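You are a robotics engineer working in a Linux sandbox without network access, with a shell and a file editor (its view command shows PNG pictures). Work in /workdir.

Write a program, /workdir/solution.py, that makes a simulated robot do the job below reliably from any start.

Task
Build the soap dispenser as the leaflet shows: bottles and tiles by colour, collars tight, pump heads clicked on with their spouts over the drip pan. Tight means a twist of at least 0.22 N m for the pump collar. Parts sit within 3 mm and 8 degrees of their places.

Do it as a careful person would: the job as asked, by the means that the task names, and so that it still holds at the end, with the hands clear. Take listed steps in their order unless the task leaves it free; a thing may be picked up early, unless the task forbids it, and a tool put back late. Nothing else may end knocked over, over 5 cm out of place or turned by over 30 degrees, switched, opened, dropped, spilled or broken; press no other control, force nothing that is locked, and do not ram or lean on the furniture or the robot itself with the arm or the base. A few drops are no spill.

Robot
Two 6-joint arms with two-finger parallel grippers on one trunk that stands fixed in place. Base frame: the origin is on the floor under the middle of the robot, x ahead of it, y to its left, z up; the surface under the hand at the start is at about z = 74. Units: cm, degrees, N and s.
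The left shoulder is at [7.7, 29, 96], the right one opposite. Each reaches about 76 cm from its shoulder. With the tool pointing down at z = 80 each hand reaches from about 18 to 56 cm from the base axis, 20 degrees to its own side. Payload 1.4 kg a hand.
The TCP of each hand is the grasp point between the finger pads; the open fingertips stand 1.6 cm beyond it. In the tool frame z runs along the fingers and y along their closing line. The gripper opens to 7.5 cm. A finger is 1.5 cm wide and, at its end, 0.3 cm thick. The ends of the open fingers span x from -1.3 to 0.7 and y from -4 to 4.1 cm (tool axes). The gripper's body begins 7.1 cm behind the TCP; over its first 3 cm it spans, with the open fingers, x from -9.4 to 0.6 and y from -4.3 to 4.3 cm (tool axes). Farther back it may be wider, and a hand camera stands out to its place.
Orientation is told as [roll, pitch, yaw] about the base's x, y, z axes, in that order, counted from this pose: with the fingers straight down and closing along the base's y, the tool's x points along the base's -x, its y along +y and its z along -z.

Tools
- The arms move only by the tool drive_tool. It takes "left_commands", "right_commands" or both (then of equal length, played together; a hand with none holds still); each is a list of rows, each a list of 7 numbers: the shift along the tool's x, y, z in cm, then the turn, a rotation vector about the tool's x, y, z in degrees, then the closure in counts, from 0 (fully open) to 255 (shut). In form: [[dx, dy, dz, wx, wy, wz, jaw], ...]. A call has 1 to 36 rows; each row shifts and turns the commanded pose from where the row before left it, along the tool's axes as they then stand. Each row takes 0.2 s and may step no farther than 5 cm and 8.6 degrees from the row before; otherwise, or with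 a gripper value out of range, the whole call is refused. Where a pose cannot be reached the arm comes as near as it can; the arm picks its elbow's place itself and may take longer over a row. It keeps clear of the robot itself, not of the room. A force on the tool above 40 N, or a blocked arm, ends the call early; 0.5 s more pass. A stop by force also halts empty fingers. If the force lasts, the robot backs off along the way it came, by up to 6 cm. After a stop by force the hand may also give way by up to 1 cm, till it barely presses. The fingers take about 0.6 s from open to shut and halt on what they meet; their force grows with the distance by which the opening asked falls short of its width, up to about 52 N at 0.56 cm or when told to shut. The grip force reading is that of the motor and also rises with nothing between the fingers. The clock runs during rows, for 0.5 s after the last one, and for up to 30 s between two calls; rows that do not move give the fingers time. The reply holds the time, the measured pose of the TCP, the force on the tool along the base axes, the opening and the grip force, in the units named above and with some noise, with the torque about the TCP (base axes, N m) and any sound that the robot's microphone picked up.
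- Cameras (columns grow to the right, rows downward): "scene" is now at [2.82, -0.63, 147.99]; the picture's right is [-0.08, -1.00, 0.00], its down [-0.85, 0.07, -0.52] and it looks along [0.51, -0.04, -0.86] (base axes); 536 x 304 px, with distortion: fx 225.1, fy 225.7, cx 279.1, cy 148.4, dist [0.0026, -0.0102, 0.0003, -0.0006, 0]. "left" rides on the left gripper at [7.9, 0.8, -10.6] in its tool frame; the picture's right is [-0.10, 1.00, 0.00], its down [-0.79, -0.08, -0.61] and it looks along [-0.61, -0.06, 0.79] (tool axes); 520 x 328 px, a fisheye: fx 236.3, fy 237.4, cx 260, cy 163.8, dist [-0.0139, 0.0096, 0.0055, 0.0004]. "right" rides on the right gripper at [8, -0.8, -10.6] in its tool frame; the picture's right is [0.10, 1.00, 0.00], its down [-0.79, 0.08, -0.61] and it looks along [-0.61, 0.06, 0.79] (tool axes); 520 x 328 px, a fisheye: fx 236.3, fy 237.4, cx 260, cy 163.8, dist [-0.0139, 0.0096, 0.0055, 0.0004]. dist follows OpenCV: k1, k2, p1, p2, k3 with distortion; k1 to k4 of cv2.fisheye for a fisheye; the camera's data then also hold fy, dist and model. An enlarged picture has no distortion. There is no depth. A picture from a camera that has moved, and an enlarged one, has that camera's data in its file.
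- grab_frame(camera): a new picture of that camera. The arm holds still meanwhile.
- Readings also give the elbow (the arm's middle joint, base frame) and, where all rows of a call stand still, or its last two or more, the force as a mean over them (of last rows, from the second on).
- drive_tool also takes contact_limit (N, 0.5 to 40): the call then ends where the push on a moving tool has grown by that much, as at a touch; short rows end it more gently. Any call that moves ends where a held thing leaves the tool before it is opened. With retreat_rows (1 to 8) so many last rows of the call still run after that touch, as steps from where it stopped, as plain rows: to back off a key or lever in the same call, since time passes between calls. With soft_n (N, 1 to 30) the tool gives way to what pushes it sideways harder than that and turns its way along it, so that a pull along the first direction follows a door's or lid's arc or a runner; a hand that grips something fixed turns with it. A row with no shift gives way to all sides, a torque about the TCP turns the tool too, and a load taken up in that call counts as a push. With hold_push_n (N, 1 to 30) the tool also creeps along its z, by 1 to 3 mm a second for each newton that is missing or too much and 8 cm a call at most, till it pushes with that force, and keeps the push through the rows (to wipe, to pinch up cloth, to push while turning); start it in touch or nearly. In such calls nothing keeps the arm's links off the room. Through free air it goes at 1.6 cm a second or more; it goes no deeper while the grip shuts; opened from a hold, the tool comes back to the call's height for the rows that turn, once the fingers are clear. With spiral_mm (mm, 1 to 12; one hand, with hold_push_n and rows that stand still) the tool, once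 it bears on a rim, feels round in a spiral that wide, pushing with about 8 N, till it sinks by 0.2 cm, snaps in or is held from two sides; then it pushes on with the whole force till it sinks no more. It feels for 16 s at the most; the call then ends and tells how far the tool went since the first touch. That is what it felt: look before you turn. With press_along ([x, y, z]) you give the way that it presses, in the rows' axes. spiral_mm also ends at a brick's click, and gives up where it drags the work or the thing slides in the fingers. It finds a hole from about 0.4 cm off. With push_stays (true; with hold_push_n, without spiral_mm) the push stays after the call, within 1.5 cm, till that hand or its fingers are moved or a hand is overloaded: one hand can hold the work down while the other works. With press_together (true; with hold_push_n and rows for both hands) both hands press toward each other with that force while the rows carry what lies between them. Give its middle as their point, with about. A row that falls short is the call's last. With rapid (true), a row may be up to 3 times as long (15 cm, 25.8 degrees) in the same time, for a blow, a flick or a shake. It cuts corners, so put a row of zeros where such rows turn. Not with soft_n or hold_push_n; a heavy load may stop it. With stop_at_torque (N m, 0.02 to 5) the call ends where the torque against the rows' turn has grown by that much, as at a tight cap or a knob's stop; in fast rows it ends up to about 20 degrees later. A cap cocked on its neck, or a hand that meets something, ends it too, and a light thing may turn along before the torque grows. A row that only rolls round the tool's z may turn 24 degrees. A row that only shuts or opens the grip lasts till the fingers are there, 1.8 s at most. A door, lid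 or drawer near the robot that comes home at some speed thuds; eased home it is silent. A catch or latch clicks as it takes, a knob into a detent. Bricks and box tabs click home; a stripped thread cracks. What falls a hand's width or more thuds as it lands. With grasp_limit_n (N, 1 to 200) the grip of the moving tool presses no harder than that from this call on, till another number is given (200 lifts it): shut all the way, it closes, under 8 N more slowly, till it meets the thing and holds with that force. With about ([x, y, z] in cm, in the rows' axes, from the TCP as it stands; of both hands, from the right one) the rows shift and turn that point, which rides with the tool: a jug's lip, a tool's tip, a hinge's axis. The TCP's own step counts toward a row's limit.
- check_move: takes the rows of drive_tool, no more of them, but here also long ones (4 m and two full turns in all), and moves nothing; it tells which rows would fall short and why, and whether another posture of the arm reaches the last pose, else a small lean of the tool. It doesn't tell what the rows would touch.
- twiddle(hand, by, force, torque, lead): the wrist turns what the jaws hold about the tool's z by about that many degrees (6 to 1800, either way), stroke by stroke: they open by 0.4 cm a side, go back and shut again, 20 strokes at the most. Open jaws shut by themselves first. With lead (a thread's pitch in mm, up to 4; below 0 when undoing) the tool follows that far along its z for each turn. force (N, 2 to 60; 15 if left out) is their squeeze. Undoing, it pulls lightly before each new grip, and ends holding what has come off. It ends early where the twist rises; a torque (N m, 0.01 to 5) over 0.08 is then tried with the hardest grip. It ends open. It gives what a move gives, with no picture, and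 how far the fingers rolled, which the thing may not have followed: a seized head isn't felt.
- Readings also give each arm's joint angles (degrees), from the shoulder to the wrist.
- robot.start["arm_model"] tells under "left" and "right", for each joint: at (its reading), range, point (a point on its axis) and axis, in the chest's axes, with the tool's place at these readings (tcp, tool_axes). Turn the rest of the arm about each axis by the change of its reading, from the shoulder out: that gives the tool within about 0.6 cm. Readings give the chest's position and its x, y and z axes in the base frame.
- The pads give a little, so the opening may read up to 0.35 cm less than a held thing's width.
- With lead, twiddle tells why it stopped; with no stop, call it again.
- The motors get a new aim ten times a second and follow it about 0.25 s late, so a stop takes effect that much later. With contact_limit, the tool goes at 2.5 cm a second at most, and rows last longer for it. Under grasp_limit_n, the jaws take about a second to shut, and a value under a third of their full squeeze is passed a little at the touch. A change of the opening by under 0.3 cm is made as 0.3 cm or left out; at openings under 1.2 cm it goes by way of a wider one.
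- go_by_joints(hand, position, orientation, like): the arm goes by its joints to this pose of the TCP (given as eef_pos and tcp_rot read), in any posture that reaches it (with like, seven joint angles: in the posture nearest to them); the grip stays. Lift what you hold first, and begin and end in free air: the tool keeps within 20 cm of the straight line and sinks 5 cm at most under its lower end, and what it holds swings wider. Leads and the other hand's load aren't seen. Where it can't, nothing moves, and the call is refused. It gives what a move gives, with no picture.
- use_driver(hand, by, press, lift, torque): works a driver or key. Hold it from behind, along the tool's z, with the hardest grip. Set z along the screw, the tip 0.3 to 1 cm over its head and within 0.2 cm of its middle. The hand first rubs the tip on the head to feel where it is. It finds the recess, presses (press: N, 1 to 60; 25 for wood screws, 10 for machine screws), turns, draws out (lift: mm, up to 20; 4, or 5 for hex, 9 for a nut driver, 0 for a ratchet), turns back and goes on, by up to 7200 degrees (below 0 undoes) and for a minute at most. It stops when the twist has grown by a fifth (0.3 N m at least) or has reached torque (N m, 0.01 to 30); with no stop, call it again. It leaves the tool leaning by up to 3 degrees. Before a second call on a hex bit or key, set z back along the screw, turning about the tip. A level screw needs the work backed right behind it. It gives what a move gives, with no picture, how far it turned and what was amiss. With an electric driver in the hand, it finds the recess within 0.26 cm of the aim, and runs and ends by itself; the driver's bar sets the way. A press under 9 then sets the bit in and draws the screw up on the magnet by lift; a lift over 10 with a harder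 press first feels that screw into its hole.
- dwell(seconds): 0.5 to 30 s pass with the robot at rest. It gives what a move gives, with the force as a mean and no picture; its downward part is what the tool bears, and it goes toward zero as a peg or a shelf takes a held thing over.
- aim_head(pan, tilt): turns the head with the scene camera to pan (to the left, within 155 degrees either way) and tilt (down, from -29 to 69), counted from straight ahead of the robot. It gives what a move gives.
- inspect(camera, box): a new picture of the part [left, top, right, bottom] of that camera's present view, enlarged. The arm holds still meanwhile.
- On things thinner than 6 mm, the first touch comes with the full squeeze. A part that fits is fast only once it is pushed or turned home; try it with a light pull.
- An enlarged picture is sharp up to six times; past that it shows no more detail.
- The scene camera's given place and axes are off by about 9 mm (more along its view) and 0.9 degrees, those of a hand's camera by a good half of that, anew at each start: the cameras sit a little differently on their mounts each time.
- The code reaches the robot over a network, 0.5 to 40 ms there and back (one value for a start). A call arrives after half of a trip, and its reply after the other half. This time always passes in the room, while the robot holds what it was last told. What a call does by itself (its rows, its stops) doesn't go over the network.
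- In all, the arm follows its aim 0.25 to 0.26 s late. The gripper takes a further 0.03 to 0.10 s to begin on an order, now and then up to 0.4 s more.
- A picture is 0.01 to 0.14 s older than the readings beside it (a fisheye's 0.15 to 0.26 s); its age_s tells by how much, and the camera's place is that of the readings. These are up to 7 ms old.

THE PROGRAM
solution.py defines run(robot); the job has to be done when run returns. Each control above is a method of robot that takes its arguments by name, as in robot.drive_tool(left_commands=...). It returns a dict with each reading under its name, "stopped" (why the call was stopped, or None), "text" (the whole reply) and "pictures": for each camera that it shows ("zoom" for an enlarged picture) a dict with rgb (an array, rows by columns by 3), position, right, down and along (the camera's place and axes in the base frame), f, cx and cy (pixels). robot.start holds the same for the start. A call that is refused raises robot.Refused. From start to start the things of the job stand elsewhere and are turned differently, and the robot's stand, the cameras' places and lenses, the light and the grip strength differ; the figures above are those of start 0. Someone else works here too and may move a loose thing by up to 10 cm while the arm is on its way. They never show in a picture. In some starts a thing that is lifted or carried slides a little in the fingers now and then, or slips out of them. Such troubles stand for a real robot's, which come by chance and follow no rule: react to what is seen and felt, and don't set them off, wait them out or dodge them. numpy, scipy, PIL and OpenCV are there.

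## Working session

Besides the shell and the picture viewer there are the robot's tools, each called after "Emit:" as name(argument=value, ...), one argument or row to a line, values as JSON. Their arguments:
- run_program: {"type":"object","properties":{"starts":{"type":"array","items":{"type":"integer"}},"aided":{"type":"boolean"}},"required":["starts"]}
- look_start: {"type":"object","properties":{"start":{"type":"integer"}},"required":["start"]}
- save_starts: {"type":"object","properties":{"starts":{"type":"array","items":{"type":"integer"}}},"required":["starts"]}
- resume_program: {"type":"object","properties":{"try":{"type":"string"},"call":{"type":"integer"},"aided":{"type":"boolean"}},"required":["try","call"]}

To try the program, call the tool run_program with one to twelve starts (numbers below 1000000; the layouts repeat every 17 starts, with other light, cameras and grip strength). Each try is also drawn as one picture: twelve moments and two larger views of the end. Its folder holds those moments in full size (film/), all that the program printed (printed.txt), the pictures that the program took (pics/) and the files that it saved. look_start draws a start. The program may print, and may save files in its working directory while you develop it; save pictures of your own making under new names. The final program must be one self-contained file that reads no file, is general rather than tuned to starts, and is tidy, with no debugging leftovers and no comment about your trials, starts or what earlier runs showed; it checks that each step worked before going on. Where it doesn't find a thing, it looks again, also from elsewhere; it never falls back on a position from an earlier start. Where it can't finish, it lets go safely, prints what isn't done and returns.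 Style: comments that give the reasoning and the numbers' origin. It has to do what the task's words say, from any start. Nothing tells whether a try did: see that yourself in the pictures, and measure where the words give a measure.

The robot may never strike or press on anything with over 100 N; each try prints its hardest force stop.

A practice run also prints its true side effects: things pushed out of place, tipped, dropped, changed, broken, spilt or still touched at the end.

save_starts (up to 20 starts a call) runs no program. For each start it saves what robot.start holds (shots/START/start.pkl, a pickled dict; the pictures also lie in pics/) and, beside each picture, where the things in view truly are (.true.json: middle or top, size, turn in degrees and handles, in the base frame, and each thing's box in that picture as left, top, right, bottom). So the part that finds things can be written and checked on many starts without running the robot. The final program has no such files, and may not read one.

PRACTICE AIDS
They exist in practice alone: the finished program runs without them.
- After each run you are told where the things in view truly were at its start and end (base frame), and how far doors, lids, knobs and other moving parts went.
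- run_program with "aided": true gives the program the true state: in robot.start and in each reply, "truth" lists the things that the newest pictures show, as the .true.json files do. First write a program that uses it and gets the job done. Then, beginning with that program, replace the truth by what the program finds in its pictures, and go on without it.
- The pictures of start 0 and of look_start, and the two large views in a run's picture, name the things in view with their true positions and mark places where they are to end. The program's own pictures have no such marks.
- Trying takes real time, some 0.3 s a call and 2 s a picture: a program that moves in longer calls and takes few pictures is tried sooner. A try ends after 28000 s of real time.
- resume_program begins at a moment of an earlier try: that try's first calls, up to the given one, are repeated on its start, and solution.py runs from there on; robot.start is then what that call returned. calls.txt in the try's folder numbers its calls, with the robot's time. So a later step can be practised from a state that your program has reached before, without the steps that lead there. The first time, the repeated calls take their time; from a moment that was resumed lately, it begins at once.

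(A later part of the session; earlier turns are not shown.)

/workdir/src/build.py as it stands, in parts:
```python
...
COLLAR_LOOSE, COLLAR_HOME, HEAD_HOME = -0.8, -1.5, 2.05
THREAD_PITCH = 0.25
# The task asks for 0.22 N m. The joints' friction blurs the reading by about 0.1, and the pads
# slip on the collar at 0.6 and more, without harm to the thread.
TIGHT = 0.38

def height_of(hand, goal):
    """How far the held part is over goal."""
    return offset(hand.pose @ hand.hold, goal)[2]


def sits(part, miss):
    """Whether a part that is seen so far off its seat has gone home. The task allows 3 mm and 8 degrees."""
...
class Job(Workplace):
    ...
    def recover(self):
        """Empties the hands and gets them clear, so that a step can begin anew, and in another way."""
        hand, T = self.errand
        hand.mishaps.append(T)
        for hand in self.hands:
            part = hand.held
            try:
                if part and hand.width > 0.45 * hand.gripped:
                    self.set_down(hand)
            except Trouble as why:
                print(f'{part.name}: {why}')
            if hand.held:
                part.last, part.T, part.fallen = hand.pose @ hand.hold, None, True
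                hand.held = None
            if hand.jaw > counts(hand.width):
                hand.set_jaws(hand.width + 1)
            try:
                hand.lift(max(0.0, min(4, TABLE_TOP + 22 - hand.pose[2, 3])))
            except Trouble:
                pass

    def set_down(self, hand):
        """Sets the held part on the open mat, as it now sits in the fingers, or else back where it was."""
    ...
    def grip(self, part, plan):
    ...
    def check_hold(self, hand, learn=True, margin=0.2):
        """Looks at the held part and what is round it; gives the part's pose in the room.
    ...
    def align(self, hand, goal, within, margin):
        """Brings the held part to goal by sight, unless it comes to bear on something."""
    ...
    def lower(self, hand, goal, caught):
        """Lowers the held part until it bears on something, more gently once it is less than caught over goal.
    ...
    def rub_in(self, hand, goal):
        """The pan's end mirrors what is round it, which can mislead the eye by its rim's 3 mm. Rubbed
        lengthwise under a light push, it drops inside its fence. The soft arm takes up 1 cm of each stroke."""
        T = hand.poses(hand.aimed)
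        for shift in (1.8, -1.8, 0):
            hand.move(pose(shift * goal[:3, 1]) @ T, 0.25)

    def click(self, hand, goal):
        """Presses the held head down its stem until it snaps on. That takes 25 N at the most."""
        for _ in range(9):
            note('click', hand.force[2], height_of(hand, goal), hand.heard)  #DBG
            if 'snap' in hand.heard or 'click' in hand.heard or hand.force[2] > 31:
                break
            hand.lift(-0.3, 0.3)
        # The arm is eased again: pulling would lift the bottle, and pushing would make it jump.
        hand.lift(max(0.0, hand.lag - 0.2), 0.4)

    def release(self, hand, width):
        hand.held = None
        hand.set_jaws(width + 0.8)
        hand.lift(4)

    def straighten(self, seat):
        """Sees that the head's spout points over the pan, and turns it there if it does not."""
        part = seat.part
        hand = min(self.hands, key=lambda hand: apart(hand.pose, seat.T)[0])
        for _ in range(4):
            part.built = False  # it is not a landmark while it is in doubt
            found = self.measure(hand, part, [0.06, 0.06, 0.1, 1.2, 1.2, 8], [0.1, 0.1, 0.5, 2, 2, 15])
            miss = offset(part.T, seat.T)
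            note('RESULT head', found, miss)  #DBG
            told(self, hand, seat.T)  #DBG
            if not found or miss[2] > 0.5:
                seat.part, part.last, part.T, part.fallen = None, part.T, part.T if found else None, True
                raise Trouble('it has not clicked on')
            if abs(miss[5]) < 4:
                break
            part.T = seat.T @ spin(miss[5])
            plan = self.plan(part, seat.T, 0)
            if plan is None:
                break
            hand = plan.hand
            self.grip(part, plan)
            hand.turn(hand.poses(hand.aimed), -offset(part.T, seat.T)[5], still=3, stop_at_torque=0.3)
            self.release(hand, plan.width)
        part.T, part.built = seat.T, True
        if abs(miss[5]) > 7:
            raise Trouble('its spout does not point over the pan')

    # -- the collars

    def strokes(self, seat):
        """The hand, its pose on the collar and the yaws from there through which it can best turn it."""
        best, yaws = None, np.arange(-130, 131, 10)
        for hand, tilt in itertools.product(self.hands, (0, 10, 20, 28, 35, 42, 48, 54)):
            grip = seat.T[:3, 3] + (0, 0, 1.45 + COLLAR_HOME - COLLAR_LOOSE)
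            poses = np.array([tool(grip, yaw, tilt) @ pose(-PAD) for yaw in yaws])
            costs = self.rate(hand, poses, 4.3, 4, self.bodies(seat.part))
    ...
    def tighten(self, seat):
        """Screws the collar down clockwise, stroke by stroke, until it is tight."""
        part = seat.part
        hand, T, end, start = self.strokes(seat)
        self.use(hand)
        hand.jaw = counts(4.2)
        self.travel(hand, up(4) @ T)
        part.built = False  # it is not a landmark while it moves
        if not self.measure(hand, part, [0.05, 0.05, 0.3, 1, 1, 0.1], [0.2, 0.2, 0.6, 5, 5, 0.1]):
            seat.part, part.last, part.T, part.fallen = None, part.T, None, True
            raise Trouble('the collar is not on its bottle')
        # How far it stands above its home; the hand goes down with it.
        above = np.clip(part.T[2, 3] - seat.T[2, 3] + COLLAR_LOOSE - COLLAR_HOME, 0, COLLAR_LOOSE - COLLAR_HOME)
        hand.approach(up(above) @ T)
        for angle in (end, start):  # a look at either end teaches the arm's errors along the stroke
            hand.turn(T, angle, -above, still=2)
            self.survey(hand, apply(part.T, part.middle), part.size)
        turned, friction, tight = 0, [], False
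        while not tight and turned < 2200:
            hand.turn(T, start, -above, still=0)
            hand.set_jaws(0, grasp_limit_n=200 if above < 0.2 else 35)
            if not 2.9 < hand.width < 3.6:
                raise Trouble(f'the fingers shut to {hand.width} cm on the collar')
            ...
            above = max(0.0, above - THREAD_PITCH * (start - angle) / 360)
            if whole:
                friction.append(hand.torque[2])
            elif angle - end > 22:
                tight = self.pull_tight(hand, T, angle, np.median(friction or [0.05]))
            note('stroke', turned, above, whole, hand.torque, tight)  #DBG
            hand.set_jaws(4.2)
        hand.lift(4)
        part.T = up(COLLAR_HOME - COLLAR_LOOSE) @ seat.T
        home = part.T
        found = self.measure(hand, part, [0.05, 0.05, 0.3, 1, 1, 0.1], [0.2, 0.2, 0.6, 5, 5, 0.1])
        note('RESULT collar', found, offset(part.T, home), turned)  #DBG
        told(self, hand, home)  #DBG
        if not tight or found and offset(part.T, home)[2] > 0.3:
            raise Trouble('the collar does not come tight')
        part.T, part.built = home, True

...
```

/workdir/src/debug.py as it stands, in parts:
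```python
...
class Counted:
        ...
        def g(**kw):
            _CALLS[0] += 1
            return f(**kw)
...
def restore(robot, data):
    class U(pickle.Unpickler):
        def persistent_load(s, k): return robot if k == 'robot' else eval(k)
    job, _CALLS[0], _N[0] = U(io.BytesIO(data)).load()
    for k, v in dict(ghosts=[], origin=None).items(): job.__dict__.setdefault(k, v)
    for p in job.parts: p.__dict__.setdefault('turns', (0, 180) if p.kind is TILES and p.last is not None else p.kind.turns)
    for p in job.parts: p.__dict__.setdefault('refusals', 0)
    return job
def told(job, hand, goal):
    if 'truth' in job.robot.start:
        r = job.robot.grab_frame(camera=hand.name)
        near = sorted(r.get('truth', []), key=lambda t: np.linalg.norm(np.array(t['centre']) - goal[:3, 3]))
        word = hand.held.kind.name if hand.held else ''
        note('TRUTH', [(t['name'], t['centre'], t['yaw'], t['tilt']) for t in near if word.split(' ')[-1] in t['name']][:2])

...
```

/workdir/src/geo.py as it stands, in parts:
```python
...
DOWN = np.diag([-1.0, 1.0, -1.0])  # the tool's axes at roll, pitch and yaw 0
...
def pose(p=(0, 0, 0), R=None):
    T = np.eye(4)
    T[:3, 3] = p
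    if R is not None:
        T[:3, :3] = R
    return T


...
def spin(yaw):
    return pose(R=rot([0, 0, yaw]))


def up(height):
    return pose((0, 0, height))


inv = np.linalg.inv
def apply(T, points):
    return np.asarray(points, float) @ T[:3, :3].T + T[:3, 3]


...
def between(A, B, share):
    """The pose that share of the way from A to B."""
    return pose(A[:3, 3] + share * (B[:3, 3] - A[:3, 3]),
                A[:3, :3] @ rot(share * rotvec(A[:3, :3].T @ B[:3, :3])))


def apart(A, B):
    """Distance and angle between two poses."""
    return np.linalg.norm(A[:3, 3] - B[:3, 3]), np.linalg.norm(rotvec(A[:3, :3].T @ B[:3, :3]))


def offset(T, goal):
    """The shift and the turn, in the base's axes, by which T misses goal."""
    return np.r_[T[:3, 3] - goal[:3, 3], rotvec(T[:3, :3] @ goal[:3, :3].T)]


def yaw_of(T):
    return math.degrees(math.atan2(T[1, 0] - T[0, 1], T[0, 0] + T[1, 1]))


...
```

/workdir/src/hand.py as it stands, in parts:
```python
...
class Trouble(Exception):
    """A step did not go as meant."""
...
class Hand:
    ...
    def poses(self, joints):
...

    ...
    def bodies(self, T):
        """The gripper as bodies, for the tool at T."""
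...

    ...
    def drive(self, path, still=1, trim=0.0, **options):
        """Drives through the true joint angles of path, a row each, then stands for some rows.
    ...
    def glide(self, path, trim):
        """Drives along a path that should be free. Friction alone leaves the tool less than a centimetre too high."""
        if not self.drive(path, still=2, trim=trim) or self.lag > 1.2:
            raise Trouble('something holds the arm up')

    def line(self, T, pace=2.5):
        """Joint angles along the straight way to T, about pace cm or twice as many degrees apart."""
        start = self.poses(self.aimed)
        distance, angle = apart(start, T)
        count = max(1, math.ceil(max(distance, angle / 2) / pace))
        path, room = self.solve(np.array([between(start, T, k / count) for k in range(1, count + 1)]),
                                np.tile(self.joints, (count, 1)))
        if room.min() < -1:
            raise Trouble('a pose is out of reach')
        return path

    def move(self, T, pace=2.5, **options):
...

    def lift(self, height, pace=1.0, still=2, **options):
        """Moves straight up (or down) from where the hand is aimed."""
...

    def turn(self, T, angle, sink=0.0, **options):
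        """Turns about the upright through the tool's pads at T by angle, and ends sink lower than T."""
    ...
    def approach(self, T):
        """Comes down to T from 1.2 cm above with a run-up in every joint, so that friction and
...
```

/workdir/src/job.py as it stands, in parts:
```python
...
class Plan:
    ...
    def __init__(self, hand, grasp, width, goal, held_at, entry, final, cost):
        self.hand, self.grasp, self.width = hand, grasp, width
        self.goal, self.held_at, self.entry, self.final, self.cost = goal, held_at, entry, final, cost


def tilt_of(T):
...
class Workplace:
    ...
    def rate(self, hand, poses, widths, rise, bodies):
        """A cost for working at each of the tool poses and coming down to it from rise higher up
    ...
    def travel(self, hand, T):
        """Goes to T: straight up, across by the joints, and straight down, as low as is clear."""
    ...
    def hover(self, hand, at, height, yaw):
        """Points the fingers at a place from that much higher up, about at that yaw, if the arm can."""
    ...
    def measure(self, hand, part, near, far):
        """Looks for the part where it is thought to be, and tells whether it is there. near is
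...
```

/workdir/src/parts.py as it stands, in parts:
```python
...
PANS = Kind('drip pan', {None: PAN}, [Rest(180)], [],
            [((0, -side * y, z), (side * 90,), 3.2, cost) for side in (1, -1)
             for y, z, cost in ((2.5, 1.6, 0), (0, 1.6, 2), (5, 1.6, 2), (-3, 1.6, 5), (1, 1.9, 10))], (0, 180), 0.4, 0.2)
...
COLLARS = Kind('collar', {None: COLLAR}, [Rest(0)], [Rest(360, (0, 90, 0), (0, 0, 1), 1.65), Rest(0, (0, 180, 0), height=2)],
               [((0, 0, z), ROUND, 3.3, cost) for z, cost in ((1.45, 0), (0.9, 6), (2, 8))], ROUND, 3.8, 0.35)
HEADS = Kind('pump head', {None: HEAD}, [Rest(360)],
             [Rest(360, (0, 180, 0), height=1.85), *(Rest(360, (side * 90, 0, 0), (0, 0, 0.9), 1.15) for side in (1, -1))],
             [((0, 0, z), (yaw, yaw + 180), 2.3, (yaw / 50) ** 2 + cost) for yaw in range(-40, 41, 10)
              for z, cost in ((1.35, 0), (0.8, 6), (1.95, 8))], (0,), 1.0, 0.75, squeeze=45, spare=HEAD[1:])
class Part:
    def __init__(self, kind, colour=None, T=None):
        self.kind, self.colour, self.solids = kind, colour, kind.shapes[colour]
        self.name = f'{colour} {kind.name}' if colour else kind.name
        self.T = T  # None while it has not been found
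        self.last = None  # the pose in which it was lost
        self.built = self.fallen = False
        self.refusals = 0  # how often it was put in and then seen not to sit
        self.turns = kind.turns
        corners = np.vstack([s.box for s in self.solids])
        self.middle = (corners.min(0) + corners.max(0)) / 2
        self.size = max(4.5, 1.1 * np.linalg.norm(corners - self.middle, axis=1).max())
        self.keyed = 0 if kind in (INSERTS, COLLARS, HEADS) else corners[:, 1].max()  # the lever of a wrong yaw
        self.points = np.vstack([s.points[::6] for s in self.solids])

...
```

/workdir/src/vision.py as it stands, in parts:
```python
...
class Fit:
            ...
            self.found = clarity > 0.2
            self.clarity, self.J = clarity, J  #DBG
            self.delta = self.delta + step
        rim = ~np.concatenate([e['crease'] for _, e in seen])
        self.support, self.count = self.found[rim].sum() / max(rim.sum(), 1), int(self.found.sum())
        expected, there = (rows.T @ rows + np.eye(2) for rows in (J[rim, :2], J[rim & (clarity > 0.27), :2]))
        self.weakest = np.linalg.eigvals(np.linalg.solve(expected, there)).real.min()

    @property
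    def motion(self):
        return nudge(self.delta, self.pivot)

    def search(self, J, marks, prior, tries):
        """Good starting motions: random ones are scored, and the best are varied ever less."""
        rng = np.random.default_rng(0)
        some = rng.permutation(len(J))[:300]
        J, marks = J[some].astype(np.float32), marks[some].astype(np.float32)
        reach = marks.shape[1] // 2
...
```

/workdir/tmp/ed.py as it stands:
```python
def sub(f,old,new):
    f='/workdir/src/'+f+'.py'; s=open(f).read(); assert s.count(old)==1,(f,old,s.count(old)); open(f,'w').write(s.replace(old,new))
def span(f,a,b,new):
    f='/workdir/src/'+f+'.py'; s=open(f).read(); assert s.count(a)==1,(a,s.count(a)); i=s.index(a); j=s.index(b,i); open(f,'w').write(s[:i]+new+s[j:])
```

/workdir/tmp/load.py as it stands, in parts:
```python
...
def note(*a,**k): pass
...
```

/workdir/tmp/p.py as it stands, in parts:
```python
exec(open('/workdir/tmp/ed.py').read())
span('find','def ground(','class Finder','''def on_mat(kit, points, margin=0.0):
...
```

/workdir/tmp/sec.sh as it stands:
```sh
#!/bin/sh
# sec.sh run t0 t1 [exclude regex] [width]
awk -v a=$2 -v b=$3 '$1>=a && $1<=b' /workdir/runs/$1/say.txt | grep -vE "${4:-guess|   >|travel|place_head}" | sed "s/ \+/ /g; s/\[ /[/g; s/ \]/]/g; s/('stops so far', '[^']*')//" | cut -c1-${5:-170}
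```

```bash
cd /workdir && tmp/sec.sh 036_start116 1068 1213 "guess|place_head|locate|   >" 190 | cut -c1-190 | head -75; 
```

```text
1077 travel left [32.46 -27.69 80.77] rise 2 lack 0.1 
1086 fit pump head [0.35 -0.25 0.03 0.01 -0.03 1.32] [0.03 0.04 0.03 0.31 0.3 0.5] sup 0.67 0.53 score 0.46 110 [f305]
1086 fit pump head [0.36 -0.25 0.03 0.01 -0.05 1.35] [0.03 0.04 0.03 0.31 0.3 0.5] sup 0.67 0.53 score 0.46 109 [f306]
1086 pick miss [-0.08 0.69 3.78] 1.46 
1089 fit pump head [0.04 -0.05 0.03 -0. -0.01 0.35] [0.03 0.04 0.02 0.13 0.13 0.56] sup 0.67 0.5 score 0.36 104 [f308]
1089 fit pump head [0.06 -0.07 0.02 0. -0.08 0.66] [0.04 0.04 0.02 0.3 0.26 0.75] sup 0.7 0.53 score 0.37 109 [f309]
1089 pick miss [0.03 0.31 -0.09] 0.26 
1091 fit pump head [0.05 -0.02 -0.02 -0.01 -0.01 -0.04] [0.03 0.03 0.02 0.13 0.13 0.58] sup 0.67 0.5 score 0.36 103 [f311]
1091 fit pump head [0.06 -0.03 -0.02 -0. -0.05 0.01] [0.05 0.04 0.02 0.3 0.27 0.8] sup 0.66 0.5 score 0.37 102 [f312]
1091 pick miss [0.06 0.05 -0.04] 0.5 
1094 travel left [53.88 6.43 93.93] rise 2 lack 0.1 
1099 fit pump head [-0.17 0. -0.11 0.97 -0.95 1.39] [0.03 0.02 0.05 0.54 0.38 0.55] sup 0.69 0.37 score 0.33 81 [f314]
1099 fit pump head [-0.11 0.01 -0.24 5.47 0.29 5.28] [0.05 0.02 0.07 0.59 0.64 0.73] sup 0.94 0.87 score 0.63 111 [f315]
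1099 SLID [-0.11 0.01 -0.24 5.47 0.29 5.28] 
1102 fit pump head [0. 0. -0. 0.1 -0.01 0.04] [0.03 0.02 0.04 0.42 0.29 0.43] sup 0.96 0.91 score 0.67 112 [f317]
1102 fit pump head [0.02 0. -0.02 0.32 -0.01 0.05] [0.05 0.02 0.07 0.64 0.55 0.75] sup 0.96 0.91 score 0.66 112 [f318]
1102 align [-0.11 -0.04 0.16 0. 0.56 -0.18] 
1104 fit pump head [0. -0. -0. 0.06 -0.01 0.02] [0.03 0.02 0.04 0.43 0.29 0.43] sup 0.95 0.92 score 0.67 111 [f320]
1104 fit pump head [0. -0. -0.01 0.19 -0.06 -0.03] [0.05 0.02 0.07 0.66 0.56 0.76] sup 0.94 0.89 score 0.66 110 [f321]
1104 align [0.06 0.06 0.1 0.16 0.13 0.14] 
1108 felt [0.41 -0.08 0.82 -0.33 -1.01 0.16] 
1108 BLOCKED 0 
1111 fit pump head [0. 0. -0. 0.03 -0.04 -0.02] [0.03 0.02 0.04 0.42 0.3 0.43] sup 0.94 0.9 score 0.66 108 [f323]
1111 fit pump head [0.01 0. -0.01 0.19 -0.1 -0.11] [0.05 0.02 0.07 0.65 0.56 0.77] sup 0.94 0.91 score 0.64 107 [f324]
1111 align [0.01 -0.04 0.04 0.12 -0.01 -0.06] 
1114 felt [0.4 -0.11 0.83 -0.31 -1.12 -0.09] 
1114 BLOCKED 1 
1118 fit pump head [0. -0. -0. 0.07 -0.01 0.02] [0.03 0.02 0.04 0.43 0.3 0.43] sup 0.94 0.89 score 0.65 108 [f326]
1118 fit pump head [0.02 -0. -0.03 0.38 0.04 0.12] [0.05 0.02 0.07 0.67 0.56 0.77] sup 0.93 0.86 score 0.64 106 [f327]
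1118 align [0.04 -0.04 -0. 0.32 -0.03 0.08] 
1121 felt [0.41 -0.1 0.83 -0.16 -1.33 -0.06] 
1121 BLOCKED 2 
1124 fit pump head [0. 0. -0.01 0.08 0. 0.02] [0.03 0.02 0.04 0.43 0.3 0.43] sup 0.95 0.89 score 0.67 110 [f329]
1124 fit pump head [0.02 0. -0.03 0.38 0.03 0.09] [0.05 0.02 0.07 0.66 0.55 0.75] sup 0.94 0.85 score 0.67 109 [f330]
1124 align [0.05 -0.02 0.21 -0.15 -0.14 0.08] 
1128 felt [0.46 -0.19 0.88 -0.7 -1.16 0.11] 
1128 BLOCKED 3 
1129 TROUBLE green pump head it does not go in 
1129 travel left [32.95 -28.14 79.52] rise 2 lack 0.1 
1138 CHECKPOINT 707 green pump head cpu 247.24 
1138 travel left [27. 47. 101.] rise 2 lack 0.1 
1147 FOUND pump head [31.14 -29.1 74.85] -0.93 1.27 
1147 ===== green pump head left final True tilts 36.05 35.0 cost 16.03 [54.23 6.15 89.1] 
1147 travel left [30.83 -28.79 80.76] rise 2 lack 0.1 
1177 fit pump head [0.42 -0.31 0.08 0.34 0.08 1.51] [0.05 0.06 0.05 1.86 0.76 0.93] sup 0.75 0.61 score 0.5 117 [f334]
1177 fit pump head [0.44 -0.33 0.06 -0.17 -0.14 1.8] [0.05 0.06 0.05 1.96 0.81 0.99] sup 0.81 0.69 score 0.54 117 [f335]
1177 pick miss [-0.58 0.49 3.6] 1.96 
1179 fit pump head [0.01 -0.03 0.01 -0.04 -0.13 0.45] [0.04 0.05 0.03 0.84 0.45 0.76] sup 0.7 0.5 score 0.47 111 [f337]
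1179 fit pump head [0.04 -0.07 -0.01 -0.37 -0.59 1.19] [0.06 0.06 0.03 1.53 0.68 1.12] sup 0.67 0.5 score 0.46 100 [f338]
1179 pick miss [0.12 -0.02 0.37] 0.37 
1181 fit pump head [-0.01 -0.01 0.01 0.07 -0.1 0.31] [0.04 0.05 0.02 0.83 0.43 0.76] sup 0.7 0.54 score 0.48 107 [f340]
1181 fit pump head [0. -0.02 0.01 0.14 -0.26 0.57] [0.06 0.06 0.03 1.41 0.61 1.09] sup 0.69 0.52 score 0.47 105 [f341]
1181 pick miss [0.02 0.1 0.] 0.23 
1185 travel left [53.88 6.43 94.02] rise 2 lack 0.1 
1190 fit pump head [0. -0.01 -0.08 -0.36 -0.12 -0.49] [0.03 0.02 0.04 0.49 0.41 0.51] sup 0.82 0.72 score 0.55 100 [f343]
1190 fit pump head [0.03 -0. -0.12 -0.29 -0.03 -0.4] [0.05 0.02 0.07 0.86 0.95 1.1] sup 0.82 0.73 score 0.59 100 [f344]
1193 fit pump head [0. -0.01 -0.07 -0.16 0.04 -0.42] [0.03 0.02 0.04 0.5 0.42 0.52] sup 0.82 0.66 score 0.52 94 [f346]
1193 fit pump head [0.06 0. -0.17 -0.55 -0.04 -0.52] [0.05 0.02 0.08 0.81 0.99 1.17] sup 0.84 0.65 score 0.62 97 [f347]
1193 align [0.05 -0.1 0.1 0.06 0.26 0.07] 
1195 fit pump head [0.01 -0.01 -0.08 -0.32 -0.09 -0.52] [0.03 0.02 0.04 0.49 0.42 0.52] sup 0.85 0.69 score 0.55 97 [f349]
1195 fit pump head [0.07 0.01 -0.19 0.19 0.58 0.25] [0.05 0.02 0.08 0.79 0.99 1.12] sup 0.85 0.7 score 0.61 99 [f350]
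1195 align [0.03 0.12 0.03 0.13 -0.31 0.16] 
1198 fit pump head [0.01 -0.01 -0.08 -0.31 -0.03 -0.56] [0.03 0.02 0.04 0.51 0.43 0.52] sup 0.84 0.71 score 0.55 93 [f352]
1198 fit pump head [0.06 0.01 -0.17 -0.28 0.27 -0.19] [0.05 0.02 0.09 0.92 1.07 1.24] sup 0.82 0.68 score 0.62 95 [f353]
1198 align [0.03 -0.04 0. -0. 0.25 -0.08] 
1201 felt [0.46 -0.15 0.58 -0.56 -1.04 0.] 
1201 click 5.9 0.58 
1202 click 8.3 0.44 
1203 click 11.75 0.33 
1204 click 13.24 0.24 
1206 click 12.47 -0.01 
1207 click 15.05 -0.21 snap 
1212 fit pump head [0.02 -0.04 0.09 0.06 -0.02 -2.16] [0.03 0.03 0.03 0.96 0.54 0.67] sup 0.83 0.71 score 0.48 107 [f355]
1212 fit pump head [0.03 -0.05 0.09 0.18 -0.24 -1.96] [0.04 0.04 0.04 1.33 0.65 0.78] sup 0.82 0.7 score 0.47 104 [f356]
1212 RESULT head True [0.02 -0.04 0.09 0.06 -0.02 -2.16] 
```

```bash
cd /workdir && grep -n -A6 "^def offset\|^def apart" src/geo.py && grep -n -A75 "    def put" src/build.py | sed -n 1,50p; grep -h "RESULT" runs/036*/say.txt runs/029*/say.txt | python3 -c "
import sys,re,numpy as np
d={}
for l in sys.stdin:
    m=re.search(r'RESULT (.*?) (True|False) \[(.*?)\]',l); d.setdefault(m[1].split()[-1] if m[1]!='pump head' else 'stophead',[]).append([float(x) for x in m[3].split()])
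np.set_printoptions(precision=2,suppress=True,linewidth=200)
for k,v in d.items(): v=np.array(v); print(k,len(v),'mean',v.mean(0),'max',np.abs(v).max(0))
print(np.array(d['pan'])[:8])
"; grep -c BLOCKED runs/036*/say.txt
```

```text
82:def apart(A, B):
83-    """Distance and angle between two poses."""
84-    return np.linalg.norm(A[:3, 3] - B[:3, 3]), np.linalg.norm(rotvec(A[:3, :3].T @ B[:3, :3]))
85-
86-
87:def offset(T, goal):
88-    """The shift and the turn, in the base's axes, by which T misses goal."""
89-    return np.r_[T[:3, 3] - goal[:3, 3], rotvec(T[:3, :3] @ goal[:3, :3].T)]
90-
91-
92-def yaw_of(T):
93-    return math.degrees(math.atan2(T[1, 0] - T[0, 1], T[0, 0] + T[1, 1]))
266:    def put(self, plan):
267-        """Sets the held part into its place, lets go and sees that it sits."""
268-        hand, goal = plan.hand, plan.held_at
269-        part = hand.held
270-        fitted = plan.entry > 0.3  # else it is only set down
271-        self.travel(hand, up(plan.entry + 2) @ goal @ inv(hand.hold))
272-        self.check_hold(hand)
273-        if apart(inv(hand.hold), plan.grasp)[1] > 6 and np.isinf(self.rate(
274-                hand, np.array([goal @ inv(hand.hold)]), hand.width, 0, self.bodies(part))[0]) and plan.final:
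275-            raise Trouble('it has turned too far between the fingers')
276-        hand.heard = ''
277-        for attempt in range(4):
278-            self.align(hand, up(plan.entry + 0.4) @ goal, 0.08 if fitted else 0.3, (0.2, 0.04)[attempt % 2])
279-            told(self, hand, goal)  #DBG
280-            caught = part.kind.caught if fitted else 0.8
281-            self.lower(hand, goal, caught)
282-            if part.kind is PANS and plan.final:
283-                self.rub_in(hand, goal)
284-            # A collar that has come near its thread is caught by it, and would lift the bottle.
285-            if height_of(hand, goal) < max(caught, 0.6 * (part.kind is COLLARS)):
286-                break
287-            note('BLOCKED', attempt)  #DBG
288-            told(self, hand, goal)  #DBG
289-            if attempt == 3 and not plan.final:
290-                break
291-            hand.lift(max(1.0, plan.entry + 1 - height_of(hand, goal)))
292-        else:
293-            raise Trouble('it does not go in')
294-        if part.kind is HEADS and plan.final:
295-            self.click(hand, goal)
296-        self.release(hand, plan.width)
297-        part.T = goal = plan.goal
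298-        if part.kind in (COLLARS, HEADS) and plan.final:  # these are looked at as they are fastened
299-            return
300-        if part.kind is PANS:  # only its long side tells how high each end is
301-            self.hover(hand, goal[:3, 3], 14, 0)
302-        found = self.measure(hand, part, [0.1, 0.1, 0.15, 1, 1, 1.5], [0.5, 0.5, 0.7, 6, 6, 8])
303-        miss = offset(part.T, goal)
304-        note('RESULT', part.name, found, miss)  #DBG
305-        told(self, hand, goal)  #DBG
306-        if not found:
307-            part.last, part.T, part.fallen = goal, None, True
308-            raise Trouble('it is not to be seen where it was put')
309-        if plan.final:
310-            if not sits(part, miss):
311-                part.refusals += 1
312-                raise Trouble('it does not sit right')
313-            part.T = goal
314-
315-    def lower(self, hand, goal, caught):
tile 48 mean [-0.    0.01  0.03 -0.04 -0.07  0.01] max [0.16 0.06 0.11 0.23 2.56 1.15]
pan 17 mean [ 0.03  0.03  0.03 -0.06 -0.27 -0.02] max [0.07 0.31 0.09 0.9  0.93 0.27]
bottle 49 mean [-0.01  0.02 -0.   -0.02 -0.01 -0.06] max [0.12 0.21 0.13 0.62 0.93 1.37]
yoke 15 mean [-0.02  0.   -0.07  0.05 -0.12 -0.01] max [0.09 0.21 0.13 0.3  0.44 0.42]
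insert 45 mean [ 0.01 -0.03  0.03  0.08  0.14 -0.01] max [0.18 0.25 0.3  1.29 1.66 0.44]
collar 45 mean [-0.03 -0.    0.02  0.13 -0.47  0.  ] max [0.16 0.06 0.17 0.93 1.66 0.01]
head 43 mean [ 0.03  0.01  0.1  -0.   -0.56  0.02] max [0.12 0.1  0.54 0.79 3.91 3.04]
stophead 21 mean [ 0.02  0.04 -0.09  0.52 -0.35 -0.24] max [0.13 0.23 0.37 2.46 1.9  1.62]
[[ 0.02 -0.02  0.03 -0.02 -0.82  0.13]
 [ 0.05 -0.03  0.   -0.1  -0.25 -0.08]
 [ 0.04 -0.06 -0.01 -0.16 -0.27 -0.26]
 [ 0.05 -0.06  0.01 -0.2  -0.53 -0.19]
 [ 0.04 -0.04  0.01 -0.1  -0.27 -0.05]
 [ 0.05 -0.05  0.02 -0.28 -0.93 -0.16]
 [ 0.01 -0.03  0.02 -0.08 -0.41 -0.04]
 [ 0.03  0.06 -0.01  0.22 -0.38  0.1 ]]
runs/036_start103/say.txt:2
runs/036_start106/say.txt:1
runs/036_start109/say.txt:0
runs/036_start112/say.txt:1
runs/036_start113/say.txt:9
runs/036_start114/say.txt:0
runs/036_start115/say.txt:0
runs/036_start116/say.txt:4
```

```bash
cd /workdir && for r in runs/036* runs/029*; do awk -v r=$r '/=====/{n=$3" "$4" "$5" "$6" "$7" "$8} /felt/{f=$0} /align/{a=$0} /BLOCKED/{print r, n, "|", a, "|", f, $3}' $r/say.txt; done | grep -v "start113.*head\|start116.*head" | sed 's/ \+/ /g; s/runs.//' | cut -c1-190; echo; for k in tile pan bottle yoke insert collar head; do echo -n "$k: "; for r in runs/036* runs/029*; do awk -v k=$k '/=====/{n=($0 ~ k && $0 ~ /True/)} /felt/&&n{gsub(/[\[\]]/," "); printf "%s ", $5}' $r/say.txt; done; echo; done
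```

```text
036_start103 orange bottle left final True tilts | 336 align [ 0.04 -0.08 0.02 -0.07 -0.32 0.17] | 341 felt [ 0.52 -0.03 0.88 0.1 -1.34 0.08] 0
036_start103 yoke right final True tilts 35.06 | 380 align [-0.04 -0.01 -0.1 -0.05 0.11 -0.27] | 386 felt [ 0.14 0.92 1.77 2.99 -0.44 0.56] 0
036_start106 pink collar right final True tilts | 671 align [-0.02 -0.06 0.04 0.23 -0.2 -0.1 ] | 679 felt [-0.01 -0.09 0.83 0.3 -0.5 -0.1 ] 0
036_start112 green pump head right final True | 1054 align [-0.06 -0.02 -0.02 -0.26 0.08 -0.27] | 1056 felt [-0.08 -0.05 0.97 0.06 -0.32 -0.3 ] 0
036_start113 pink bottle right final True tilts | 272 align [ 0.1 0. 0.12 -0.06 -0.05 0.03] | 275 felt [ 0.15 -0.02 1.31 -0.03 -0.09 0.11] 0
029_start20 green pump head left final True | 1103 align [-0.04 0.04 -0.1 0.19 0.04 0.35] | 1107 felt [ 0.42 -0.05 0.93 -0.38 -1.62 0.41] 0
029_start26 pink collar right final True tilts | 667 align [-0.03 -0.25 -0.1 -0.16 0.21 0.03] | 675 felt [ 0.19 -0.1 0.79 0.52 -0.48 0.1 ] 0
029_start26 pink collar right final True tilts | 681 align [ 0.09 -0.02 0.14 -0.2 -0.06 0.02] | 689 felt [ 0.17 -0.03 0.81 0.22 -0.4 0.18] 1
029_start30 green pump head left final True | 1055 align [ 0.18 -0.13 0.31 -0.03 -0.49 -0.08] | 1058 felt [ 0.59 -0.25 0.96 -0.42 -1.44 -0.12] 0
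029_start30 green pump head left final True | 1066 align [ 0.11 -0.08 0.26 -0.07 -0.21 0.17] | 1069 felt [ 0.49 -0.11 0.89 -0.53 -1.36 -0.16] 1
029_start30 pink pump head left final True | 1178 align [0.01 0.02 0.05 0.09 0.03 0.29] | 1181 felt [ 0.52 -0.11 0.82 -0.6 -1.57 0.41] 0
029_start45 green collar right final True tilts | 561 align [ 0.01 -0.05 0.18 -0.09 -0.04 -0.06] | 569 felt [-0.2 -0.07 0.8 0.42 -0.13 0.01] 0

tile: -0.1 -0.09 -0.05 -0.04 -0.1 -0.07 -0.03 -0.06 -0.05 -0.06 -0.03 0.14 -0.09 -0.03 -0.09 -0.14 -0.11 -0.02 -0.02 0.05 -0.12 -0.12 -0.04 -0.01 -0.11 -0.05 -0.1 -0.02 -0.05 -0.08 -0.05 -0.05 -0.15 -0.01 -0.06 -0.1 0.02 -0.1 -0.15 -0.13 -0.11 -0.08 -0.07 -0.08 -0.05 -0.22 0.22 -0.14 
pan: -0.04 -0.14 -0.07 0.02 -0.08 -0.09 -0.06 -0.11 -0.1 0. 0.08 -0.07 -0.16 0. -0.13 -0.1 -0.03 
bottle: -0.08 -0.04 0.88 -0.14 -0.07 -0.02 -0.1 -0.08 -0.05 -0.12 -0.15 0.01 -0.14 -0.1 1.31 -0.08 -0.09 -0.1 -0. -0.01 -0.08 -0.12 -0.13 -0.07 -0.09 -0.05 -0.1 -0.02 -0.09 -0.15 -0.18 -0.14 -0.14 -0.01 -0.11 0.02 -0.13 -0.12 -0.03 -0.08 -0.1 -0.07 -0.08 -0.07 -0.05 -0.19 -0.18 
yoke: 1.77 -0.22 -0.15 -0.18 -0.12 -0.17 -0.18 -0.11 -0.27 -0.24 -0.07 -0.13 -0. -0.08 -0.2 -0.15 
insert: -0.04 -0.04 -0.05 0.05 0.04 -0.09 -0.08 0.01 -0.03 -0.17 -0.1 -0.18 -0.08 -0.14 -0.07 -0.07 -0.04 -0.06 -0.17 0.03 -0.04 -0. 0.09 -0.08 -0.12 -0.02 -0.12 0.13 0.13 0.03 0.15 0.21 0.05 -0.01 0.07 -0. 0.01 -0.03 -0.09 -0.13 -0.04 -0.1 -0.15 -0.2 -0.14 
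collar: 0.03 -0.03 0.02 -0.04 0.83 0. -0.01 -0. 0. -0.04 0.03 0. 0.08 -0.01 -0.1 -0.04 -0.01 -0.02 -0.09 -0.06 -0.03 0.05 -0.01 0.03 0.05 -0.06 0.14 0.08 -0.01 -0.07 -0. -0.06 0.79 0.81 -0.04 -0.03 -0.05 -0.06 -0. 0.04 0.17 -0.02 -0.02 -0.02 -0.02 0.8 -0.09 -0.07 -0.07 
head: 0.6 0.51 0.74 0.52 0.47 0.66 0.66 0.6 0.74 0.97 0.58 0.71 0.46 0.66 1.32 1.3 1.3 1.35 1.71 1.7 1.75 1.71 0.69 0.49 0.65 0.63 0.47 0.72 0.82 0.83 0.83 0.88 0.58 0.74 0.47 0.62 0.65 0.67 0.93 0.59 0.67 0.71 0.57 0.72 0.47 0.96 0.89 0.65 0.82 0.66 0.63 0.73 0.59 0.43 0.56 0.56 0.52 0.5 0.69 0.4 
```

```bash
cd /workdir && cp -r src tmp/src_036 && cat > tmp/e.py <<'E'
exec(open('/workdir/tmp/ed.py').read())
span('build','''        fitted = plan.entry > 0.3  # else it is only set down
''','''    def lower''','''        self.travel(hand, up(plan.entry + 2) @ goal @ inv(hand.hold))
        self.check_hold(hand)
        if apart(inv(hand.hold), plan.grasp)[1] > 6 and np.isinf(self.rate(
                hand, np.array([goal @ inv(hand.hold)]), hand.width, 0, self.bodies(part))[0]) and plan.final:
            raise Trouble('it has turned too far between the fingers')
        hand.heard = ''
        for attempt in range(4):
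            self.align(hand, up(plan.entry + 0.4) @ goal, 0.08 if plan.fitted else 0.3, (0.2, 0.04)[attempt % 2])
            told(self, hand, goal)  #DBG
            if self.push_home(plan) or attempt == 3 and not plan.final:
                break
            note('BLOCKED', attempt)  #DBG
            told(self, hand, goal)  #DBG
            hand.lift(max(1.0, plan.entry + 1 - height_of(hand, goal)))
        else:
            raise Trouble('it does not go in')
        self.release(hand, plan.width)
        part.T = goal = plan.goal
        if part.kind in (COLLARS, HEADS) and plan.final:  # these are looked at as they are fastened
            return
        if part.kind is PANS:  # only its long side tells how high each end is
            self.hover(hand, goal[:3, 3], 14, 0)
        miss = self.examine(hand, part, [0.1, 0.1, 0.15, 1, 1, 1.5], [0.5, 0.5, 0.7, 6, 6, 8],
                            lambda miss: sits(part, miss) or not plan.final)
        if miss is None:
            part.lose(goal)
            raise Trouble('it is not to be seen where it was put')
        if plan.final:
            if not sits(part, miss):
                part.refusals += 1
                raise Trouble('it does not sit right')
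            part.T = goal

    def examine(self, hand, part, near, far, good):
        """How far the part is off its supposed pose, or None if it is not to be seen. One view is
        unsure along its line of sight, so a miss that is not good gets a second look from elsewhere."""
        supposed, seen = part.T, []
        part.built = False  # it is no landmark while it is in doubt
        for again in (False, True):
            part.T, yaw = supposed, yaw_of(hand.pose @ pose(R=DOWN))
            if again and not self.hover(hand, apply(supposed, (0, 0, part.top)), 8, yaw - math.copysign(40, yaw)):
                break
            if self.measure(hand, part, near, far):
                seen.append(part.T)
                note('RESULT', part.name, offset(part.T, supposed))  #DBG
                if good(offset(part.T, supposed)):
                    break
        told(self, hand, supposed)  #DBG
        part.T = between(seen[0], seen[-1], 0.5) if seen else supposed
        return offset(part.T, supposed) if seen else None

    def push_home(self, plan):
        """Takes the held part down into its place, and tells whether it went in."""
        hand, goal, kind = plan.hand, plan.held_at, plan.hand.held.kind
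        caught = kind.caught if plan.fitted else 0.8
        self.lower(hand, goal, caught)
        if kind is HEADS and plan.final:
            return height_of(hand, goal) < kind.entry + 0.3 and self.click(hand, goal)
        if kind is PANS and plan.final:
            self.rub_in(hand, goal)
        return height_of(hand, goal) < max(caught, HOOKED * (kind is COLLARS))

''')
span('build','''    def click(self, hand, goal):''','''    def release''','''    def click(self, hand, goal):
        """Presses the held head down its stem, and tells whether it snapped on. That takes 25 N at the most."""
        T, lead = hand.poses(hand.aimed), np.zeros(3)
        while 'snap' not in hand.heard and hand.force[2] < 30 and lead[2] > -3.5:
            # Under the push the soft arm swerves, which would cock the head if it were not steered back.
            lead -= [*0.6 * offset(hand.pose @ hand.hold, goal)[:2], 0.3]
            hand.move(pose(lead) @ T, 0.4, still=2)
            note('click', hand.force[2], offset(hand.pose @ hand.hold, goal), hand.heard)  #DBG
        told(self, hand, goal)  #DBG
        # The arm is eased again: pulling would lift the bottle, and pushing would make it jump.
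        hand.move(up(lead[2] + max(0.0, hand.lag - 0.2)) @ T, 0.4, still=2)
        note('eased', hand.force[2], offset(hand.pose @ hand.hold, goal))  #DBG
        return 'snap' in hand.heard or height_of(hand, goal) < 0.3

''')
span('build','''        for _ in range(4):
            part.built = False  # it is not a landmark while it is in doubt''','''    # -- the collars''','''        for turns_left in (2, 1, 0):
            part.T = seat.T
            miss = self.examine(hand, part, [0.06, 0.06, 0.1, 1.2, 1.2, 8], [0.1, 0.1, 0.3, 2, 2, 15],
                                lambda miss: abs(miss[5]) < 5)
            if miss is None or abs(miss[5]) < 5:  # unseen, it still is where it was felt and heard to go on
                part.T, part.built = seat.T, True
                return
            part.T = seat.T @ spin(miss[5])
            plan = turns_left and self.plan(part, seat.T, 0)
            if not plan:
                raise Trouble('its spout does not point over the pan')
            hand = plan.hand
            self.grip(part, plan)
            hand.turn(hand.poses(hand.aimed), -offset(part.T, seat.T)[5], still=3, stop_at_torque=0.3)
            self.release(hand, plan.width)

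''')
span('build','''        part.built = False  # it is not a landmark while it moves''','''        for angle in (end, start)''','''        if self.examine(hand, part, *COLLAR_SPREADS, lambda miss: True) is None:
            seat.part = None
            part.lose(seat.T)
            raise Trouble('the collar is not on its bottle')
        # How far it stands above its home; the hand goes down with it.
        above = np.clip(part.T[2, 3] - seat.T[2, 3] + COLLAR_LOOSE - COLLAR_HOME, 0, COLLAR_LOOSE - COLLAR_HOME)
        if apart(hand.pose, up(4) @ T)[0] > 1.5:
            self.travel(hand, up(4) @ T)
        hand.approach(up(above) @ T)
''')
span('build','''        part.T = up(COLLAR_HOME - COLLAR_LOOSE) @ seat.T
''','''        part.T, part.built = home, True''','''        part.T = home = up(COLLAR_HOME - COLLAR_LOOSE) @ seat.T
        miss = self.examine(hand, part, *COLLAR_SPREADS, lambda miss: miss[2] < 0.3)
        note('TURNED', turned, tight)  #DBG
        if not tight or miss is not None and miss[2] > 0.35:
            raise Trouble('the collar does not come tight')
''')
sub('build','''THREAD_PITCH = 0.25
''','''THREAD_PITCH = 0.25
COLLAR_SPREADS = [0.05, 0.05, 0.3, 1, 1, 0.1], [0.2, 0.2, 0.6, 5, 5, 0.1]  # on its bottle, only its height is in doubt
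HOOKED = 0.6  # a collar or head that has come this near its seat has caught, and would lift the bottle
''')
span('build','''            part = hand.held
            try:
                if part and hand.width''','''            if hand.jaw > counts''','''            part = hand.held
            for seat in self.seats if part and part.kind in (COLLARS, HEADS) else ():
                if seat.kind is part.kind and apart(hand.pose @ hand.hold, seat.T)[0] < HOOKED:
                    seat.part, part.T, hand.held = part, seat.T, None
            try:
                if hand.held and hand.width > 0.45 * hand.gripped:
                    self.set_down(hand)
            except Trouble as why:
                print(f'{part.name}: {why}')
            if hand.held:
                part.lose(hand.pose @ hand.hold)
                hand.held = None
''')
sub('job','''        self.goal, self.held_at, self.entry, self.final, self.cost = goal, held_at, entry, final, cost
''','''        self.goal, self.held_at, self.entry, self.final, self.cost = goal, held_at, entry, final, cost
        self.fitted = entry > 0.3  # else it is only set down
''')
sub('parts','''        self.middle = (corners.min(0) + corners.max(0)) / 2
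''','''        self.middle, self.top = (corners.min(0) + corners.max(0)) / 2, corners[:, 2].max()
''')
sub('parts','''    @property
    def body(self):''','''    def lose(self, T):
        """Notes that it has fallen from T, and may now lie in any way."""
        self.last, self.T, self.fallen = T, None, True

    @property
    def body(self):''')
sub('debug','''    for p in job.parts: p.__dict__.setdefault('refusals', 0)
''','''    for p in job.parts: p.__dict__.setdefault('refusals', 0); p.top = Part(p.kind, p.colour).top
''')
span('hand','''        if not self.drive(path, still=2, trim=trim) or self.lag > 1.2:''','''    def line''','''        whole = self.drive(path, still=2, trim=trim)
        if whole and apart(self.pose, self.poses(self.aimed))[0] > 1 and np.linalg.norm(self.force) < 5:
            # So far off with nothing pushing: the robot has taken up its command anew from where it stood.
            self.aim, self.lead = self.motors, self.slack
            whole = self.move(self.poses(path[-1]), 1.0, still=2)
        if not whole or self.lag > 1.2:
            raise Trouble('something holds the arm up')

''')
E
python3 tmp/e.py; grep -n -A8 "^def between" src/geo.py; grep -h "   >" runs/036_start1{03,06,09,12,14,15,16}/say.txt | python3 -c "
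import sys,re,numpy as np
R=[]
for l in sys.stdin:
    m=re.search(r'lag \[(.*?)\] \[(.*?)\] F \[(.*?)\]',l); v=[np.linalg.norm([float(x) for x in g.split()]) for g in m.groups()]
    if v[0]>0.8 and v[2]<5: print(re.sub(' +',' ',l)[:170].rstrip())
" | head -30
```

```text
76:def between(A, B, share):
77-    """The pose that share of the way from A to B."""
78-    return pose(A[:3, 3] + share * (B[:3, 3] - A[:3, 3]),
79-                A[:3, :3] @ rot(share * rotvec(A[:3, :3].T @ B[:3, :3])))
80-
81-
82-def apart(A, B):
83-    """Distance and angle between two poses."""
84-    return np.linalg.norm(A[:3, 3] - B[:3, 3]), np.linalg.norm(rotvec(A[:3, :3].T @ B[:3, :3]))
386 > r 2 [52.61 -8.89 87.8 ] lag [0.18 0.9 0.82] [ 3.05 -0.58 0.64] F [-0.7 -0.1 3.2] M [0.39 0.02 0.07] w 4.1 50.0
1054 > r 20 [54.37 -7.5 87.76] lag [ 0.47 -0.49 0.72] [ 0.69 -3.58 107. ] F [-4.3 -0.9 0.6] M [0.02 0. 0.01] w 3.21 58.8 {'stop_at_torque': 0.15} stopped in row 3 (right
```

```bash
cd /workdir && cat mk.sh && cat ck.sh && wc -l src/*.py && ./mk.sh && python3 -c "import ast;ast.parse(open('solution.py').read());print('ok')" && ls runs | tail -20
```

```text
#!/bin/sh
cd /workdir; cat src/geo.py src/vision.py src/model.py src/parts.py src/find.py src/hand.py src/job.py src/build.py src/debug.py "$@" > solution.py
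#!/bin/sh
# ck.sh run n [seats] : writes tmp/ck.py with the checkpoint embedded
python3 -c "
import base64;print('import base64\nST = base64.b64decode(%r)' % base64.b64encode(open('/workdir/runs/$1/ck$2.pkl','rb').read()))
print('''def run(robot):
    robot = Counted(robot)
    job = restore(robot, ST)
    job.seats = job.seats[:${3:-99}]
    try:
        job.build()
    except Trouble as why:
        print(why)
    job.finish()''')" > /workdir/tmp/ck.py
/workdir/mk.sh /workdir/tmp/ck.py $4
   491 src/build.py
    75 src/debug.py
   229 src/find.py
   158 src/geo.py
   297 src/hand.py
   304 src/job.py
   126 src/model.py
    89 src/parts.py
   336 src/vision.py
  2105 total
ok
029_start21
029_start26
029_start30
029_start31
029_start42
029_start45
030_start21
031_start21
032_start21
033_start21
034_start42
035_start42
036_start103
036_start106
036_start109
036_start112
036_start113
036_start114
036_start115
036_start116
```

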